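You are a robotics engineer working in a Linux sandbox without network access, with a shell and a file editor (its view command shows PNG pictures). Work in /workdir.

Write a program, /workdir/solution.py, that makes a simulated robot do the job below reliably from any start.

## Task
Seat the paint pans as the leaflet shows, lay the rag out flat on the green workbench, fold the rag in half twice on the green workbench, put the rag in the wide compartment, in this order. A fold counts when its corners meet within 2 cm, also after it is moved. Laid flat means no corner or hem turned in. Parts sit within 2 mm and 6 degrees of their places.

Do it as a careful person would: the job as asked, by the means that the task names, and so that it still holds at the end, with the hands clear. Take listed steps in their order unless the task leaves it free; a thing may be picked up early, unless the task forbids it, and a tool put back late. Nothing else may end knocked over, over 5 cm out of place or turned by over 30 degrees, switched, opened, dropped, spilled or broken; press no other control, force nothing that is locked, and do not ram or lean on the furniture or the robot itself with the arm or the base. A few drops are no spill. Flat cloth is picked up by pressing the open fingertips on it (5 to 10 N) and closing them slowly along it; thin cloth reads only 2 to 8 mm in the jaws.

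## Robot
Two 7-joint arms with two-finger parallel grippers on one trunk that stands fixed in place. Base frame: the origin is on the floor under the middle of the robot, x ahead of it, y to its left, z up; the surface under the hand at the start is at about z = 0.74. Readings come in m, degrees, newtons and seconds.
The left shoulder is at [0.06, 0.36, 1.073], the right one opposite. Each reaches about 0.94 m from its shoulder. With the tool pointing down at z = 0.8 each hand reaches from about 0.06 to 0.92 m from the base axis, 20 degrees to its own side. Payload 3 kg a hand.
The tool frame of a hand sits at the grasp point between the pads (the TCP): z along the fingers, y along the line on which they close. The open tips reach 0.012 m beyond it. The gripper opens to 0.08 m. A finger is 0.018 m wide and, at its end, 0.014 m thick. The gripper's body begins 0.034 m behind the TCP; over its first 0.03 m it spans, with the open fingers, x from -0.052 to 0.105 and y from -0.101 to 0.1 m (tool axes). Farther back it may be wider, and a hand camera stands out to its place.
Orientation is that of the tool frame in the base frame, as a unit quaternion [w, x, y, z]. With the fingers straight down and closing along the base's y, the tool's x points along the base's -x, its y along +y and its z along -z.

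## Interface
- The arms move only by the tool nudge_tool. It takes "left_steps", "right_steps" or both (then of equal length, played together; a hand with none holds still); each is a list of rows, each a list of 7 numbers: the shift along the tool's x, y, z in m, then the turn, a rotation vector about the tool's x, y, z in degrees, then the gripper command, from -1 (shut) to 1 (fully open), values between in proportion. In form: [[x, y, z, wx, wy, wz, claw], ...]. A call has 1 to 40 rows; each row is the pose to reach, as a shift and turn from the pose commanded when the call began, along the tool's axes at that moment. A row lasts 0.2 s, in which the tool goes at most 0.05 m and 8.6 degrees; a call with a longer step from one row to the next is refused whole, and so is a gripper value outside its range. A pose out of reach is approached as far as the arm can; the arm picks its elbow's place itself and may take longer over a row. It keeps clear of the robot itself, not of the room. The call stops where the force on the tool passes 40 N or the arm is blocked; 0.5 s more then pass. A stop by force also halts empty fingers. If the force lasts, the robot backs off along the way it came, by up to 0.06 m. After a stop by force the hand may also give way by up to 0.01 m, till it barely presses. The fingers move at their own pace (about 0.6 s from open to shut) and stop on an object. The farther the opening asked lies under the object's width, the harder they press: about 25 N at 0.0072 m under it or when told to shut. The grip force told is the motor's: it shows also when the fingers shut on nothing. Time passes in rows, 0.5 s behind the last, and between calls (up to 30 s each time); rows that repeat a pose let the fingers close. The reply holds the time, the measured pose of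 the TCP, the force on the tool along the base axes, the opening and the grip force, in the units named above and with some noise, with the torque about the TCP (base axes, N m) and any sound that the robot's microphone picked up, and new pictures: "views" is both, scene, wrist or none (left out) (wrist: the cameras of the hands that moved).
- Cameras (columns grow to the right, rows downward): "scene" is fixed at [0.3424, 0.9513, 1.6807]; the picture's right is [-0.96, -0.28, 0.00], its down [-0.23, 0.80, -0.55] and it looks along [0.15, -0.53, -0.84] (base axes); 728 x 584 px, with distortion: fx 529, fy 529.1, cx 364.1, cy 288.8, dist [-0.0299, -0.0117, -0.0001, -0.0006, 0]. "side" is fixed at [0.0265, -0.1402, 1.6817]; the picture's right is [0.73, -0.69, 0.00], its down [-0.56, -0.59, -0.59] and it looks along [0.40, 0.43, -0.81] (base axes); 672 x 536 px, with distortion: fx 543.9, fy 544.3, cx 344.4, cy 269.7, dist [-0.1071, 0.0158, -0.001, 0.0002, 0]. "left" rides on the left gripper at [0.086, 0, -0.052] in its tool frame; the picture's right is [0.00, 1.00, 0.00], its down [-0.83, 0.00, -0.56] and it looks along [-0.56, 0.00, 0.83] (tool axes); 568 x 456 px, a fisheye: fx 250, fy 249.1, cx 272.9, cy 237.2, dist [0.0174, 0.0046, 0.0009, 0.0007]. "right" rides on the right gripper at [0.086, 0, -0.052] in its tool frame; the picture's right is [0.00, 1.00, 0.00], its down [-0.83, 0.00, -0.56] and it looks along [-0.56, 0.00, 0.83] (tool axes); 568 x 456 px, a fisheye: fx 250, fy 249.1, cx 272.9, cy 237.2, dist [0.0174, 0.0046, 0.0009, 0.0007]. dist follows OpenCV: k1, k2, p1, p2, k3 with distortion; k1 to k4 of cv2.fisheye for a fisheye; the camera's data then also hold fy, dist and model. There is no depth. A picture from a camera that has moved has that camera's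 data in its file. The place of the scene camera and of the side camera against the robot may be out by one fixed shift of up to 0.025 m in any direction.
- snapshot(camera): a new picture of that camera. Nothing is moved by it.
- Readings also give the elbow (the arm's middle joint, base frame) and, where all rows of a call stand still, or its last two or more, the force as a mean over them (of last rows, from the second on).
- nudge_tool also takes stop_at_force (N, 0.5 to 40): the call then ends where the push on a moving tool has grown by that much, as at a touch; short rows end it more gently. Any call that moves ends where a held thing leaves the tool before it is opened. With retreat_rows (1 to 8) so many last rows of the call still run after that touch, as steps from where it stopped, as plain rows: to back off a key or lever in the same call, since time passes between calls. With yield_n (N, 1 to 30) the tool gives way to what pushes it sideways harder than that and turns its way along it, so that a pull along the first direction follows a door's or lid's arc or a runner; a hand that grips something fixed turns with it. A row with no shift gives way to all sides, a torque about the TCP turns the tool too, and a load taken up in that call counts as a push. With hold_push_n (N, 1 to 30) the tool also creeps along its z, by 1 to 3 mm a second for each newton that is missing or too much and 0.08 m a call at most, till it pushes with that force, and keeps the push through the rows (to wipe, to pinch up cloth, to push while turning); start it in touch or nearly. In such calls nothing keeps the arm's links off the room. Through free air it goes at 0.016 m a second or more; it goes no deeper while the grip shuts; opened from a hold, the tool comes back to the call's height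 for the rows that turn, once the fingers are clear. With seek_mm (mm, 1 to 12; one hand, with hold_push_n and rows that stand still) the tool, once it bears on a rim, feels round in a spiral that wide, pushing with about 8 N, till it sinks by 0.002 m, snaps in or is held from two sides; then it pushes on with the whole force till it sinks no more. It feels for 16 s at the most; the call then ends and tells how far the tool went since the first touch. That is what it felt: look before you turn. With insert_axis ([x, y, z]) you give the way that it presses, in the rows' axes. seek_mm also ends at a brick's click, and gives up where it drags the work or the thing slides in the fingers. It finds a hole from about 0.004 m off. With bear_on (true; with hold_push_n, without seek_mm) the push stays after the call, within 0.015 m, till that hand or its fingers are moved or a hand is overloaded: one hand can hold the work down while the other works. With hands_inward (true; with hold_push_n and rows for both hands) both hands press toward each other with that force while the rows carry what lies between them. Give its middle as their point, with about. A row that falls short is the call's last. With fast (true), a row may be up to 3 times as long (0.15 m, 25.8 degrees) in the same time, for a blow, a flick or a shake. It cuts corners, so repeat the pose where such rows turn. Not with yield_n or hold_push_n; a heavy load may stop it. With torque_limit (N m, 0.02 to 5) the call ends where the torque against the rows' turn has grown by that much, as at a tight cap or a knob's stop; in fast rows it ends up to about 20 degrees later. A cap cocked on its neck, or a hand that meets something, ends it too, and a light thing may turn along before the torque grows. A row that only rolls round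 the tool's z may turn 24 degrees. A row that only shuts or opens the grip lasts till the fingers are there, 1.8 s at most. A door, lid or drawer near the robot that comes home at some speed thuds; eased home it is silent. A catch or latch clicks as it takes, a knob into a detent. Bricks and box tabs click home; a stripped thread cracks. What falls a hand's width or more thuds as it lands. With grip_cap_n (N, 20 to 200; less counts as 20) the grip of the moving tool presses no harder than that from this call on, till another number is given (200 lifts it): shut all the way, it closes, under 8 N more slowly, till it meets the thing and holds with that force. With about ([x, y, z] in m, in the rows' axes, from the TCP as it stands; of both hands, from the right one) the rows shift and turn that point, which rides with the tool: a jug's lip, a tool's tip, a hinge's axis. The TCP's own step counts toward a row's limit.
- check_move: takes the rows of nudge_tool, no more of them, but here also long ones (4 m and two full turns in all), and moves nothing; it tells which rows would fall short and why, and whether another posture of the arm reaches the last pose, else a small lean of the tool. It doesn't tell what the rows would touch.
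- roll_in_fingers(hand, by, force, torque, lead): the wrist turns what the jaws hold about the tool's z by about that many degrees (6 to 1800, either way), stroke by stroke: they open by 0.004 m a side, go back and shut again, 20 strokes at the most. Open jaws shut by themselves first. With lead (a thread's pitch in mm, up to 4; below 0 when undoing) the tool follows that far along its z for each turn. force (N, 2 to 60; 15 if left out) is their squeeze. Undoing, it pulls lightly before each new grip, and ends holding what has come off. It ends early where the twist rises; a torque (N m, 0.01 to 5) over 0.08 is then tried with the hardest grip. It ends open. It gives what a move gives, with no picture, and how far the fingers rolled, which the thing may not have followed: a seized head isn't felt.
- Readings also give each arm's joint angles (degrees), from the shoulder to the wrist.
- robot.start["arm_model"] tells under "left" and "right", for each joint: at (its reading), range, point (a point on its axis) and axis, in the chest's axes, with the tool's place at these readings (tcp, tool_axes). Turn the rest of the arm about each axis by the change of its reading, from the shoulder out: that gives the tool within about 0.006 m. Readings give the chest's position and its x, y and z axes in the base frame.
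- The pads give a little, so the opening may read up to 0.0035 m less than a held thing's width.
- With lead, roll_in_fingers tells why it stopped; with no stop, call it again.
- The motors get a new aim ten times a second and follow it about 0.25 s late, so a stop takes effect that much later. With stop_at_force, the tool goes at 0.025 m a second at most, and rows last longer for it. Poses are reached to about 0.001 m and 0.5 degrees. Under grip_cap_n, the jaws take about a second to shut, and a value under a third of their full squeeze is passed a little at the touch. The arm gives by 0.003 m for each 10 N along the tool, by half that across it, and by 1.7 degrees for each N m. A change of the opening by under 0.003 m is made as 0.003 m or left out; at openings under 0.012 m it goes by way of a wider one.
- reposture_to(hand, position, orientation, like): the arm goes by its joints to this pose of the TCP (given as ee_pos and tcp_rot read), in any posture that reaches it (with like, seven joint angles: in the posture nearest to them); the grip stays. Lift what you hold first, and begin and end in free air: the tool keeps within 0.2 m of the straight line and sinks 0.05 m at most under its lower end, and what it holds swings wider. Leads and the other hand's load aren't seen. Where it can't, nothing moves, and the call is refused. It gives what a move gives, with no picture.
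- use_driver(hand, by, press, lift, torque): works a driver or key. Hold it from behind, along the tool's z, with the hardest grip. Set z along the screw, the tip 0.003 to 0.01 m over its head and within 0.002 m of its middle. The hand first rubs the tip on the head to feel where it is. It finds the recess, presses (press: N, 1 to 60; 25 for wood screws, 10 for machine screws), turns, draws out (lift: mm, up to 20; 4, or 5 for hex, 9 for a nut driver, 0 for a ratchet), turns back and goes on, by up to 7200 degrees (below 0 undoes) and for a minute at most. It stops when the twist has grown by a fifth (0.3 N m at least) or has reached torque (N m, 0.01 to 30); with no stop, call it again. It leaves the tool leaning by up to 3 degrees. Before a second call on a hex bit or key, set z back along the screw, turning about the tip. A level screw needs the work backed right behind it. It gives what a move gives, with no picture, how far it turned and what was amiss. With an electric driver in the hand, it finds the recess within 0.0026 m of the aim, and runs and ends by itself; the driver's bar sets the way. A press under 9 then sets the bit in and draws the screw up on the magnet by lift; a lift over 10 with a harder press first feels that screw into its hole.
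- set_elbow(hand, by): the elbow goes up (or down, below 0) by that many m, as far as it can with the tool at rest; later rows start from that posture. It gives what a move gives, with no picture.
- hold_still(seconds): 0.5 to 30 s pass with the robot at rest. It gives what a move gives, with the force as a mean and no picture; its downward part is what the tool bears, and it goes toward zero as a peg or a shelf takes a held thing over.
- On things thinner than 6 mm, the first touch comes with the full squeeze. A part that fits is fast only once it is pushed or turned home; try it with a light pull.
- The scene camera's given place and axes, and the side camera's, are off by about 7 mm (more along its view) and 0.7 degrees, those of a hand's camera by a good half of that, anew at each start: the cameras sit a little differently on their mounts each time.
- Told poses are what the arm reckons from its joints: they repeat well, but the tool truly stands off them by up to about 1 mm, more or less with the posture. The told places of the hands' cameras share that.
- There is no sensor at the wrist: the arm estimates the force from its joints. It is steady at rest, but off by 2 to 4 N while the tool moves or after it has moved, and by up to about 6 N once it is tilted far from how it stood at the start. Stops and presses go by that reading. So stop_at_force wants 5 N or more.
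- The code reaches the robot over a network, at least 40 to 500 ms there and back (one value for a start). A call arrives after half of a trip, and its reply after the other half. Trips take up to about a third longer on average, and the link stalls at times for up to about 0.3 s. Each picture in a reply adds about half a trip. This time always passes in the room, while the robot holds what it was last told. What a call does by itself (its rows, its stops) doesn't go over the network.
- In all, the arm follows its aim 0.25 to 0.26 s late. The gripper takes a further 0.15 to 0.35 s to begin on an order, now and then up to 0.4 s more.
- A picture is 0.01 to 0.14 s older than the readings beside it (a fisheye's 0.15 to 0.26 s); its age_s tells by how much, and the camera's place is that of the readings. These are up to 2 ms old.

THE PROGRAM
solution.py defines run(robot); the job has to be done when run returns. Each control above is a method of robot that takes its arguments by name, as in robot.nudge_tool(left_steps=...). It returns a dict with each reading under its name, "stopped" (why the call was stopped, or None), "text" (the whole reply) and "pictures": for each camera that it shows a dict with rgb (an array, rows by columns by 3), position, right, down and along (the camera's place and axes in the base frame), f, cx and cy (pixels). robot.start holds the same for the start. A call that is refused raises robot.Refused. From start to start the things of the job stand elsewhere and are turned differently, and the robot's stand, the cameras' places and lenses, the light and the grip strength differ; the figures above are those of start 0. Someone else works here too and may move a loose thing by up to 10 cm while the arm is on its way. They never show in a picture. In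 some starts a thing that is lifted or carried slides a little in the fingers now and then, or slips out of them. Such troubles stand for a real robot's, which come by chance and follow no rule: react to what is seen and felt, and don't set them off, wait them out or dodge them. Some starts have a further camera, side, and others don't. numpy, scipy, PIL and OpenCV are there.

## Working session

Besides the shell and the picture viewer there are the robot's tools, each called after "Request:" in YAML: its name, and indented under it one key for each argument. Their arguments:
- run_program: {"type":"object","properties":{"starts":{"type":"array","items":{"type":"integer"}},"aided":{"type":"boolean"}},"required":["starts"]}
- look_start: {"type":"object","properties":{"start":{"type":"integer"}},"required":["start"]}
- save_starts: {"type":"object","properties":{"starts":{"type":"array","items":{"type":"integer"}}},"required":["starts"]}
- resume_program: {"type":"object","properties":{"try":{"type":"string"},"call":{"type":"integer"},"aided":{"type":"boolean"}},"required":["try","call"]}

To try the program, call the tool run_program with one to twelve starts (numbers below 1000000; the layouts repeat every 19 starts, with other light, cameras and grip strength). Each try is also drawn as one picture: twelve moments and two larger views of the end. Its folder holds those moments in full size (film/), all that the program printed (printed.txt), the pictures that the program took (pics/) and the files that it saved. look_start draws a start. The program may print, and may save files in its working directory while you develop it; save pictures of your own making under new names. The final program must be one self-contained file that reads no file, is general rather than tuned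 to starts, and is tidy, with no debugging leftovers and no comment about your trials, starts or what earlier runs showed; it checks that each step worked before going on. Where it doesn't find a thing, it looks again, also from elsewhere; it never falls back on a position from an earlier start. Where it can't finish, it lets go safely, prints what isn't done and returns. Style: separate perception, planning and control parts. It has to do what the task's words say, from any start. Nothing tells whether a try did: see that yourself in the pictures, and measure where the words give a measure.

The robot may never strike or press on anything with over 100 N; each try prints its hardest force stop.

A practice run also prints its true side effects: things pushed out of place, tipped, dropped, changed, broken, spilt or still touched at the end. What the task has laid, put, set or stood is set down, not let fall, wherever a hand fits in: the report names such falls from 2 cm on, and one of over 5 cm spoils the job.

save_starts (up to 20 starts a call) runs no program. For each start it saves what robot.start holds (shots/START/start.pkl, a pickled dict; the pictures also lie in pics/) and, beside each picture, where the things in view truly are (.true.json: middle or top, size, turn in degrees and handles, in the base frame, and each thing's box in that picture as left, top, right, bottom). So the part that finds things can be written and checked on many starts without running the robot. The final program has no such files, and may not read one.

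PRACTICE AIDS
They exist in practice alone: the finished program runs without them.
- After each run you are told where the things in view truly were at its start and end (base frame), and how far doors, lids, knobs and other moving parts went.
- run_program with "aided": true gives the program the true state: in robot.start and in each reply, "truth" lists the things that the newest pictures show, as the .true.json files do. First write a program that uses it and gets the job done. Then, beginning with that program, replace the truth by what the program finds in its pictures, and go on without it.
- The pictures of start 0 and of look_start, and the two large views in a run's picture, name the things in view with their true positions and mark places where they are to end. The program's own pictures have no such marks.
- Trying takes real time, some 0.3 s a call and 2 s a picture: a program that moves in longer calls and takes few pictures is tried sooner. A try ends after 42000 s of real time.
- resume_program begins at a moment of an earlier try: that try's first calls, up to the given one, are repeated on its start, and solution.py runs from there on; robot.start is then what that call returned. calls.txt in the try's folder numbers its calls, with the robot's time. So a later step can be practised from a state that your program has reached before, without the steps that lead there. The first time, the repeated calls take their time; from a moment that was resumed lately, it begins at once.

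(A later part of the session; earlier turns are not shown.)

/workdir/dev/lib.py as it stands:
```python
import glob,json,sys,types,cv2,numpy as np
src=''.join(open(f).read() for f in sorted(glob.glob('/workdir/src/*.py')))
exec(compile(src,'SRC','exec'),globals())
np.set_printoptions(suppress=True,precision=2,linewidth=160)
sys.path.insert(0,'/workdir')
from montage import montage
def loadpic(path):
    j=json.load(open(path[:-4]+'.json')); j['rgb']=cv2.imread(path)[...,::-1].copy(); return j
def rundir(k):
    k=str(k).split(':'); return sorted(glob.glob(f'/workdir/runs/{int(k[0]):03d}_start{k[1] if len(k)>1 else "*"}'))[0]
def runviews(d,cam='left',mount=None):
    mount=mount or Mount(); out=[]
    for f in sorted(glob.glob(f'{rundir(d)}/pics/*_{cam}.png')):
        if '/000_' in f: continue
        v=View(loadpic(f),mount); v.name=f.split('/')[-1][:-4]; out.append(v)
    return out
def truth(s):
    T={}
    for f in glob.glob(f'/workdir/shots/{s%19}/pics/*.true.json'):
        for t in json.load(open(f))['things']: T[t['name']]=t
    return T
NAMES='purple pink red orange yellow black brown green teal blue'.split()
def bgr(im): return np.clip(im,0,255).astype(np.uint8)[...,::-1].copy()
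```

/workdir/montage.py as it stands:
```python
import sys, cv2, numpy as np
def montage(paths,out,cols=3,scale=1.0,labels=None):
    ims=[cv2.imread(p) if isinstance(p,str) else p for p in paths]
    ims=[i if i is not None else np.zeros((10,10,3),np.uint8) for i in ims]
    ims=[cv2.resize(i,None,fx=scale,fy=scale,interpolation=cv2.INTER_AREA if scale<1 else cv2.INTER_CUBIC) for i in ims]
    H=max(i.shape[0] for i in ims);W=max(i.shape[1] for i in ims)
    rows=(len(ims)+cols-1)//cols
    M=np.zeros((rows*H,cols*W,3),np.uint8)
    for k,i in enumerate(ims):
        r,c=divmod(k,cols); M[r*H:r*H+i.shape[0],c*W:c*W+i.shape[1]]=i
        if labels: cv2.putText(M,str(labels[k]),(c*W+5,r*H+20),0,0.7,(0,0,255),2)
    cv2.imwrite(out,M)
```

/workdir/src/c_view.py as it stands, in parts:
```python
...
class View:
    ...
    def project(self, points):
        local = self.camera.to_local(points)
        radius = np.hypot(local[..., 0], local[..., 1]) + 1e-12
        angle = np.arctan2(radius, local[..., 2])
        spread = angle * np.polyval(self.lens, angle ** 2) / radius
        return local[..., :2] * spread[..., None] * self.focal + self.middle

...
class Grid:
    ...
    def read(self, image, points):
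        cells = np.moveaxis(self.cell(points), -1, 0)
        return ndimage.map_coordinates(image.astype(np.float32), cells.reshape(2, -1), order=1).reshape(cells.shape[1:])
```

View /workdir/v/a.png

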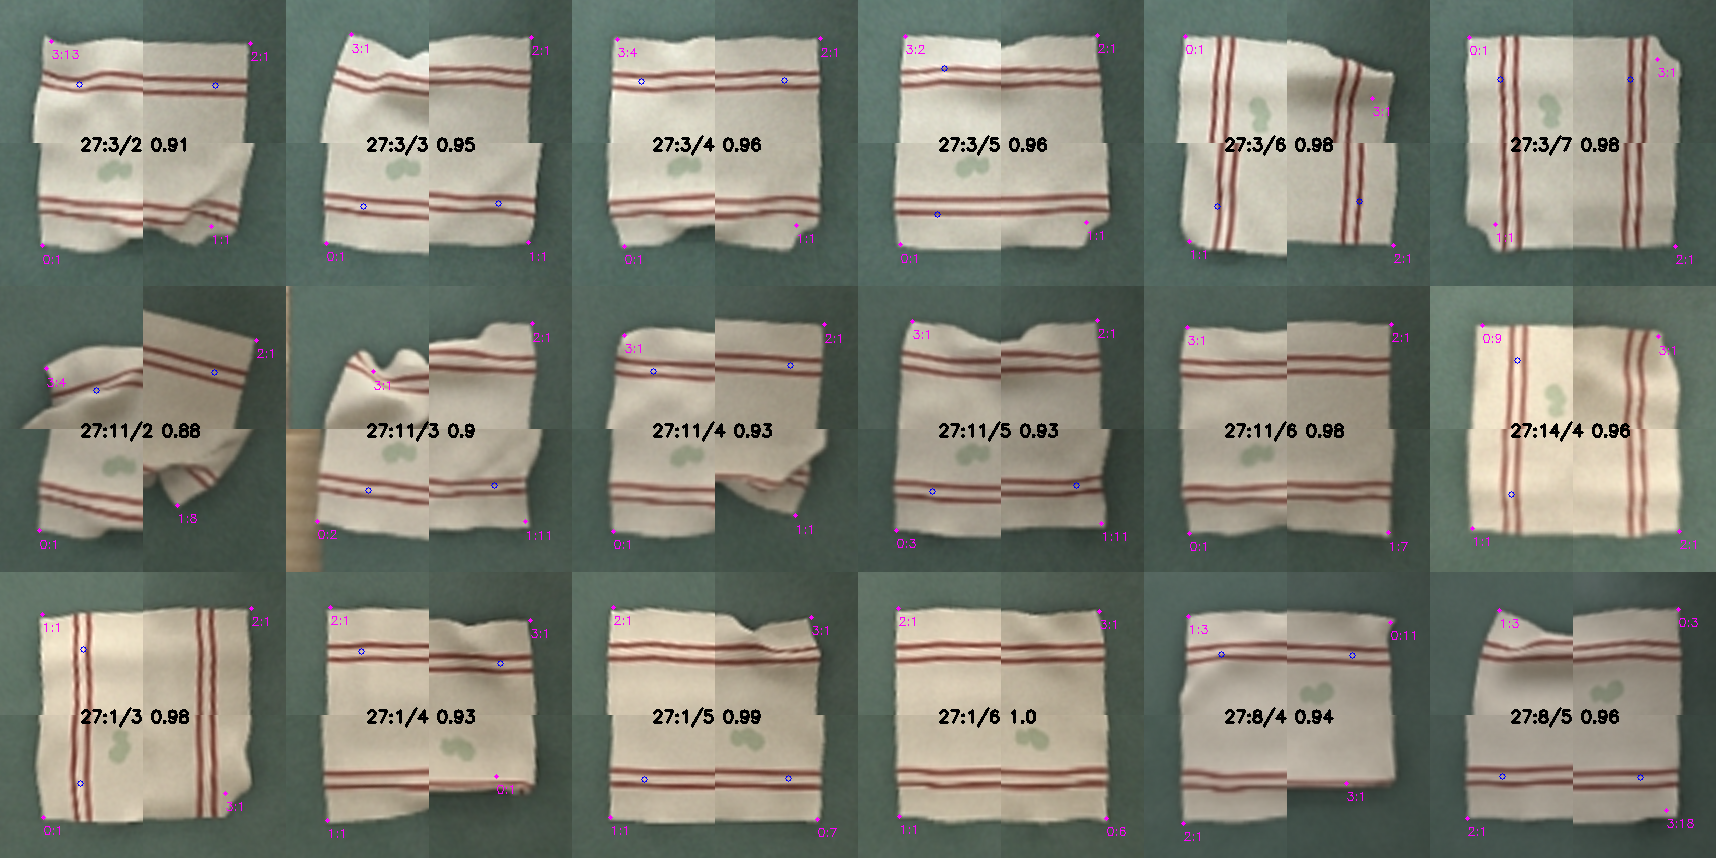

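```bash
cd /workdir && ls -l --time-style=full-iso runs/027_start*/film.png runs/027_start*/solution.py runs/024_start*/film.png | awk '{print $7,$9}' | cut -c1-8,19-; nproc; grep -n -i 'short\|clear\|reach' runs/027_start14/calls.txt | head -5; sed -n 66,72p runs/027_start14/calls.txt | cut -c1-260
```

```text
00:00:00 runs/024_start14/film.png
00:00:00 runs/024_start18/film.png
00:00:00 runs/024_start2/film.png
00:00:00 runs/024_start3/film.png
00:00:00 runs/024_start8/film.png
00:00:00 runs/024_start9/film.png
00:00:00 runs/027_start1/film.png
16:21:51 runs/027_start1/solution.py
00:00:00 runs/027_start11/film.png
16:21:51 runs/027_start11/solution.py
00:00:00 runs/027_start14/film.png
16:21:48 runs/027_start14/solution.py
00:00:00 runs/027_start3/film.png
16:21:50 runs/027_start3/solution.py
00:00:00 runs/027_start5/film.png
16:21:50 runs/027_start5/solution.py
00:00:00 runs/027_start8/film.png
16:21:50 runs/027_start8/solution.py
2
66 180.9 s nudge_tool
67 181.2 s snapshot
68 188.0 s nudge_tool
69 189.0 s nudge_tool
70 190.6 s nudge_tool
71 191.9 s nudge_tool
72 193.4 s nudge_tool
```

```bash
cd /workdir && sed -n 1,75p src/g_plan_paint.py; cat src/m_pans.py; cat dev/p1.py
```

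```text
# ======================================================================================
# Planning: the pans
# ======================================================================================

@dataclass(frozen=True)
class Block:
    """A box to keep clear of, between two corners in a frame."""
    frame: Frame
    low: np.ndarray
    high: np.ndarray

    def distance(self, points):
        local = self.frame.to_local(points)
        beyond = np.maximum(np.asarray(self.low) - local, local - np.asarray(self.high))
        return np.linalg.norm(np.maximum(beyond, 0), axis=-1) + np.minimum(beyond.max(-1), 0)


def pan_block(pan):
    return Block(pan, PAN_SIZE * [-0.5, -0.5, -1], PAN_SIZE * [0.5, 0.5, 0])


def set_blocks(tray, board):
    """The bench, the board with its rails, the box with its walls, and the tray."""
    (board_low, board_high), (low, high) = BOARD, BOX
    fixed = [((-1, -1, BENCH_LEVEL - 0.1), (1, 1, BENCH_LEVEL)), BOARD]
    for y in (board_low[1], board_high[1] - RAIL_WIDTH):
        fixed.append(((board_low[0], y, BOARD_LEVEL), (board_high[0], y + RAIL_WIDTH, RAIL_LEVEL)))
    loose = [(low, at_height(high, FLOOR_LEVEL)), (at_height(TRAY_LOW, FLOOR_LEVEL), at_height(TRAY_HIGH, 0.0))]
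    for y in (low[1], TRAY_HIGH[1], high[1] - WALL):
        loose.append(((low[0], y, low[2]), (high[0], y + WALL, high[2])))
    for x in (low[0], high[0] - WALL):
        loose.append(((x, low[1], low[2]), (x + WALL, high[1], high[2])))
    return [Block(board, *pair) for pair in fixed] + [Block(tray, *pair) for pair in loose]


def hand_points(opening):
    """Points on the fingers and on the face of the gripper's body, in the tool frame."""
    heights, thicknesses = np.transpose(FINGER_PROFILE)
    points = [(x, side * (opening / 2 + share * np.interp(height, heights, thicknesses)), TIP_REACH - height)
              for height in (0.0, 0.004, 0.009, 0.015, 0.02, 0.026, 0.031)
              for side in (1, -1) for share in (0.0, 0.33, 0.67, 1.0)
              for x in np.linspace(-0.5, 0.5, 4) * FINGER_WIDTH]
    points += [(x, y, TIP_REACH - heights[-1]) for xs, ys in BODY_SPANS
               for x in np.linspace(*xs, 4) for y in np.linspace(*ys, 9)]
    return np.array(points)


def clearance(pose, blocks):
    points = pose.frame.to_base(hand_points(pose.opening))
    return min(float(block.distance(points).min()) for block in blocks)


def viewpoint(target, yaw, pitch, distance, opening=MAX_OPENING):
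    """The pose whose camera looks at the target from this far. More pitch looks more steeply down."""
    pose = Pose(np.zeros(3), yaw, pitch * toward(yaw), opening)
    return pose.shifted(target - pose.frame.to_base(CAMERA_PLACE + distance * CAMERA_AXIS))


@dataclass(frozen=True)
class PanGrasp:
    """A way to take a pan. A direct one holds it so that it can go straight into its well."""
    pose: Pose
    width: float
    direct: bool
    room: float
    score: float


def pan_grasp_options(pan, shoulder, easy_yaw):
    """Grasps of a pan with their drawbacks, the clearance aside.

    The hand closes along one of the pan's axes and may swing about it. Swung away from the
    shoulder, it reaches pans for which the elbow would have to bend too far.


# ======================================================================================
# Control: seating the pans
# ======================================================================================

class PanWork:
    """Finds the tray and the pans, and seats each pan in the well behind the swatch of its colour."""

    LOOKOUTS = ((0.40, 0.55), (0.40, 0.35), (0.40, 0.75), (0.52, 0.55), (0.28, 0.55))
    FINGERTIP_GAP = 0.0022

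    def __init__(self, arms, hand):
        self.arms, self.hand = arms, hand
        self.tray = None
        self.board = None
        self.palette = None
        self.pans = {}
        self.seated = set()

    def run(self):
        self.locate_tray()
        self.survey()
        for _ in range(3):
            for well in range(len(WELLS)):
                if well not in self.seated:
                    self.seat(well)
            self.inspect_tray()
            if len(self.seated) == len(WELLS):
                return
        raise Unfinished(f"{len(WELLS) - len(self.seated)} of the pans are not seated")

    # Moving and looking.

    @property
    def well_yaw(self):
        """The yaw at which the hand closes along the wells."""
        return wrapped(self.tray.yaw - 90, -45, 180)

    def travel(self, goal):
        """Goes to a pose by way of a height that clears everything in the paint set."""
        arms, hand = self.arms, self.hand
        for attempt in range(2):
            now = arms.pose(hand)
            safe = self.tray.origin[2] + 0.042 + 0.0005 * max(length(now.lean), length(goal.lean))
            far = length((goal.position - now.position)[:2]) > 0.025 or abs(goal.yaw - now.yaw) > 15
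            if attempt or far and arms.is_wound(hand):
                open_air = arms.shoulders[hand][:2] + 0.42 * unit((self.tray.origin - arms.shoulders[hand])[:2])
                arms.unwind(hand, Pose(at_height(open_air, safe + 0.1), float(np.clip(goal.yaw, -60, 60))))
                now, far = arms.pose(hand), True
            path = [now.at(max(now.position[2], safe)), goal.at(max(goal.position[2], safe))] if far else []
            arms.go(hand, *path, goal, rest=2)
            if "left the tool" in (arms.reading["stopped"] or ""):
                return False
            if arms.is_at(hand, goal):
                return True
        return False

    def view_from(self, pose):
        self.travel(pose)
        return self.arms.look(self.hand)

    def locate_tray(self):
        """Finds the tray, and calibrates the hand's camera on its swatches."""
        for x, y in self.LOOKOUTS * 2:
            lookout = Pose(np.array([x, y, BENCH_GUESS + 0.28]), 0.0, (3.0, 0.0), MAX_OPENING)
            self.arms.go(self.hand, self.arms.pose(self.hand).at(lookout.position[2] + 0.02), lookout, rest=3)
            views = [self.arms.look(self.hand)]
            self.tray = find_tray(views[0], BENCH_GUESS - BENCH_LEVEL)
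            if self.tray is None:
                continue
            self.tray = fit_tray(views, self.tray) or self.tray
            middle = self.tray.to_base([0.012, 0.0, 0.0])
            for turn, pitch in ((170, 12), (90, 18), (0, 26), (0, 0)):
                views.append(self.view_from(viewpoint(middle, self.well_yaw + turn, pitch, 0.175)))
            tray = fit_tray(views, self.tray, (0.006, 0.006, 0.003, 0.0015), calibrate=True)
            if tray is not None:
                self.tray, self.board, self.palette = tray, tray, Palette(views[1:], tray)
                return
        raise Unfinished("the tray of the paint set was not found")

    def track_tray(self, view):
        """Follows the box, which stands loose on its board. Tells whether this view bore it out."""
        tray = fit_tray([view], self.tray)
        if tray is not None:
            self.tray = tray
            return True
        for turn, distance in ((90, 0.22), (0, 0.3), (140, 0.3)):
            view = self.view_from(viewpoint(self.tray.origin, self.well_yaw + turn, 18, distance, None))
            rough = find_tray(view, self.tray.origin[2])
            tray = None if rough is None else fit_tray([view], rough, (0.006, 0.005, 0.003, 0.0015))
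            if tray is not None:
                self.tray = tray
                return False
        raise Unfinished("the tray of the paint set was lost from sight")

    def survey(self, wanted=None):
        """Looks over the board for the loose pans, and farther afield while some are missing."""
        wanted = set(range(len(WELLS))) - self.seated if wanted is None else {wanted}
        rounds = ([(-0.17, y, 0, 20, 0.2) for y in (-0.02, 0.12, 0.26)],
                  [(0.02, y, 0, 15, 0.22) for y in (0.21, 0.0)] + [(-0.17, y, -60, 20, 0.24) for y in (0.05, 0.22)],
                  [(x, y, 0, 20, 0.24) for y in (0.42, -0.2) for x in (-0.17, 0.02)])
        sightings = []
        for spots in rounds:
            for x, y, turn, pitch, distance in spots:
                target = self.tray.to_base([x, y, 0.0])
                view = self.view_from(viewpoint(target, self.well_yaw + 90 + turn, pitch, distance))
                sightings += spot_pans(view, self.tray, target, 0.17)
            self.pans = self.named(sightings)
            if wanted <= set(self.pans):
                return

    def named(self, sightings):
        """The frames of the loose pans among the sightings, by the index of their well."""
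        seats = [seat_frame(self.tray, well).origin for well in self.seated]
        loose = [s for s in sightings if all(length(s.frame.origin - seat) > 0.006 for seat in seats)
                 and not (is_over_tray(s.frame, self.tray) and self.palette.is_wood(s.colour))]
        pans = name_pans(loose, self.palette, sorted(set(range(len(WELLS))) - self.seated))
        return {well: settled(pan) for well, pan in pans.items()}

    def inspect_tray(self):
        """Checks all wells from above, and from close by those that leave a doubt."""
        seated = set()
        for x in (-0.016, 0.086):
            view = self.view_from(viewpoint(self.tray.to_base([x, 0.0, 0.0]), self.well_yaw, 26, 0.16))
            if self.track_tray(view):
                seated |= {well for well in range(len(WELLS)) if self.shows_seated(view, well)}
        self.seated = seated | {well for well in sorted(self.seated - seated) if self.inspect_well(well)}

    def inspect_well(self, well):
        """Tells whether the right pan sits in a well; notes where the pans about it lie if not."""
        for turn, pitch, distance in ((0, 18, 0.14), (90, 22, 0.16), (0, 28, 0.17)):
            seat = seat_frame(self.tray, well).origin
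            view = self.view_from(viewpoint(seat, self.well_yaw + turn, pitch, distance, None))
            if not self.track_tray(view):
                continue
            if self.shows_seated(view, well):
                return True
            self.seated.discard(well)
            seen = self.named(spot_pans(view, self.tray, seat, 0.1))
            self.pans.update(seen)
            if well in seen and seen[well].origin[2] > seat[2] + 0.002:
                break
        return False

    def shows_seated(self, view, well):
        pan = fit_pan(view, seat_frame(self.tray, well), (0.002, 0.0015, 0.0015))
        if pan is None or not is_seated(pan, self.tray, well):
            return False
        colour = patch_colour(view, pan, PAINT_HALF)
        return self.palette.distance(colour, well) < 32 and not self.palette.is_wood(colour)

    # Handling.

    def seat(self, well):
        for _ in range(7):
            if well not in self.pans:
                self.survey(well)
            if well not in self.pans:
                break
            index = self.choose_pan(well)
            grasp, held = self.pick(index)
            if held is None:
                continue
            if index != well or not grasp.direct:
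                self.park(index, held)
            elif self.insert(well, held):
                self.seated.add(well)
                self.pans.pop(well, None)
                return

    def grasp_for(self, index, barred=(), favoured=None):
        others = [pan for k, pan in self.pans.items() if k != index] + [seat_frame(self.tray, k) for k in self.seated]
        obstacles = set_blocks(self.tray, self.board) + [pan_block(pan) for pan in others]
        shoulder = self.arms.shoulders[self.hand]
        return plan_pan_grasp(self.pans[index], obstacles, shoulder, self.well_yaw + 70, barred, favoured)

    def choose_pan(self, well):
        """The pan for this well if there is room to take it, else a neighbour that is in its way."""
        distances = {k: length(pan.origin - self.pans[well].origin) for k, pan in self.pans.items()}
        for index in sorted(distances, key=distances.get):
            grasp = self.grasp_for(index) if distances[index] < 0.065 else None
            if grasp is not None and grasp.room > 0.0015:
                return index
        return well

    def approach(self, index):
        """Hovers over a pan and looks at it till the planned grasp is borne out. Gives it, or None."""
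        arms, hand = self.arms, self.hand
        barred, looked_from = [], None
        for _ in range(6):
            grasp = self.grasp_for(index, barred, looked_from)
            if grasp is None:
                break
            hover = grasp.pose.backed(0.045)
            if looked_from is not None and arms.is_at(hand, hover, 0.015, 7):
                return grasp
            if not self.travel(hover):
                barred.append(hover)
                continue
            seen = self.named(spot_pans(arms.look(hand), self.tray, self.pans[index].origin, 0.1))
            if index not in seen:
                above = viewpoint(self.pans[index].origin, self.well_yaw + 90, 25, 0.18)
                seen = self.named(spot_pans(self.view_from(above), self.tray, self.pans[index].origin, 0.15))
            if index not in seen:
                break
            self.pans.update(seen)
            looked_from = hover
        del self.pans[index]
        return None

    def pick(self, index):
        """Takes a pan. Gives the grasp and the pan's frame in the tool, which is None after a miss."""
        arms, hand = self.arms, self.hand
        grasp = self.approach(index)
        if grasp is None:
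            return None, None
        arms.go(hand, grasp.pose.backed(0.03), grasp.pose.backed(0.015), rest=1)
        if arms.go(hand, grasp.pose, step=0.005, stop_at_force=9):
            arms.grip([hand], 0.0)
            if abs(arms.width(hand) - grasp.width + 0.001) < 0.003:
                held = arms.pose(hand).frame.inverse().carrying(self.pans.pop(index))
                arms.go(hand, grasp.pose.backed(0.03).opened(0.0), step=0.02)
                return grasp, replace(held, origin=held.origin * [1, 0, 1])
            arms.grip([hand], grasp.pose.opening)
        arms.go(hand, grasp.pose.backed(0.045), step=0.02)
        del self.pans[index]
        return grasp, None

    def carry(self, goal):
        """Brings the held pan to a pose. Tells whether it is still between the fingers."""
        self.travel(goal)
        if self.arms.width(self.hand) > 0.01:
            return True
        self.pans.clear()
        return False

    def let_go(self):
        arms, hand = self.arms, self.hand
        arms.grip([hand], max(arms.width(hand), 0.03) + 0.008)
        arms.go(hand, arms.pose(hand).backed(0.03), step=0.015)

    def park(self, index, held):
        """Sets a pan down in the wide compartment, where there is room to take it by its ends."""
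        goal = parking_frame(self.tray, self.pans.values())
        if abs(held.axes[1, 1]) > 0.7:
            goal = goal.moved(np.zeros(3), UP * 90)
        pose = parking_pose(held, goal, self.well_yaw)
        if self.carry(pose.shifted(UP * 0.03)):
            self.arms.go(self.hand, pose.shifted(UP * 0.008), step=0.02)
            self.arms.go(self.hand, pose, step=0.004, stop_at_force=7)
            self.pans[index] = goal
            self.let_go()

    def insert(self, well, held):
        """Lowers the held pan into its well, lets go, and tells whether it sits there."""
        arms, hand = self.arms, self.hand
        for attempt in range(4):
            if not self.carry(carrying_pose(held, seat_frame(self.tray, well), self.well_yaw).shifted(UP * 0.04)):
                return False
            view = arms.look(hand)
            sag = measure_sag(view, arms.pose(hand).frame.carrying(held))
            if sag > 0.0012:
                held = held.moved(-UP * sag)
            if self.track_tray(view) and self.lower_into(well, held, feel=attempt > 0):
                break
        self.let_go()
        return self.inspect_well(well)

    def lower_into(self, well, held, feel):
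        """Goes down as far as the fingers allow, feeling for the well if asked to. Tells whether the pan is in."""
        arms, hand = self.arms, self.hand
        pose = carrying_pose(held, seat_frame(self.tray, well), self.well_yaw)
        rim = pose.position[2] - FLOOR_LEVEL
        lowest = pose.position[2] + max(0.001, self.tray.origin[2] + self.FINGERTIP_GAP - fingertip_height(pose))
        inside = max(lowest + 0.0008, rim - 0.0022)
        arms.go(hand, pose.at(rim + 0.01), step=0.02, rest=1)
        for height in (0.005, 0.003, 0.002):
            arms.slide(hand, at_height(pose.position, rim + height), rest=1)
            if length((arms.pose(hand).position - pose.position)[:2]) < 0.0003:
                break
        arms.slide(hand, at_height(pose.position, lowest), step=0.003, stop_at_force=7)
        if not feel or arms.pose(hand).position[2] < inside:
            return arms.pose(hand).position[2] < inside
        arms.grip([hand], 0.0, hold_push_n=5, seek_mm=3)
        place = arms.pose(hand).position
        arms.slide(hand, at_height(place, max(lowest, place[2] + 0.001)))
        return place[2] < inside
def run(robot):
    robot=_Spy(robot); arms=Arms(robot); w=PanWork(arms,'left')
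    arms.go('right',Pose(np.array([.45,-.1,1.02]),0.))
    try: w.run()
    except Unfinished as e: print(e)
    log('done',sorted(w.seated),arms.reading['clock'],'real %.0f'%(_time.time()-_T0))
```

```bash
cd /workdir && python - <<'E'
exec(open('dev/lib.py').read())
vs=runviews('27:1')
for v in vs[:7]: print(v.name,v.told.origin)
ims=[]
for v in (vs[0],vs[5],vs[7]):
    im=bgr(v.rgb)
    for y in (.30,.33,.36):
        for h in (0,.1,.2,.3):
            p=v.project(np.array([.735+h*.5,y,.74+h*.866])); cv2.circle(im,tuple(int(a) for a in p),2,(0,0,255),-1)
    ims.append(im)
montage(ims,'v/a.png',3,1)
E
```

```text
003_left [0.32 0.55 1.08]
006_left [0.55 0.37 0.93]
008_left [0.51 0.43 0.93]
011_left [0.56 0.46 0.94]
013_left [0.56 0.53 0.91]
016_left [0.47 0.05 1.16]
018_left [0.53 0.05 1.14]
```

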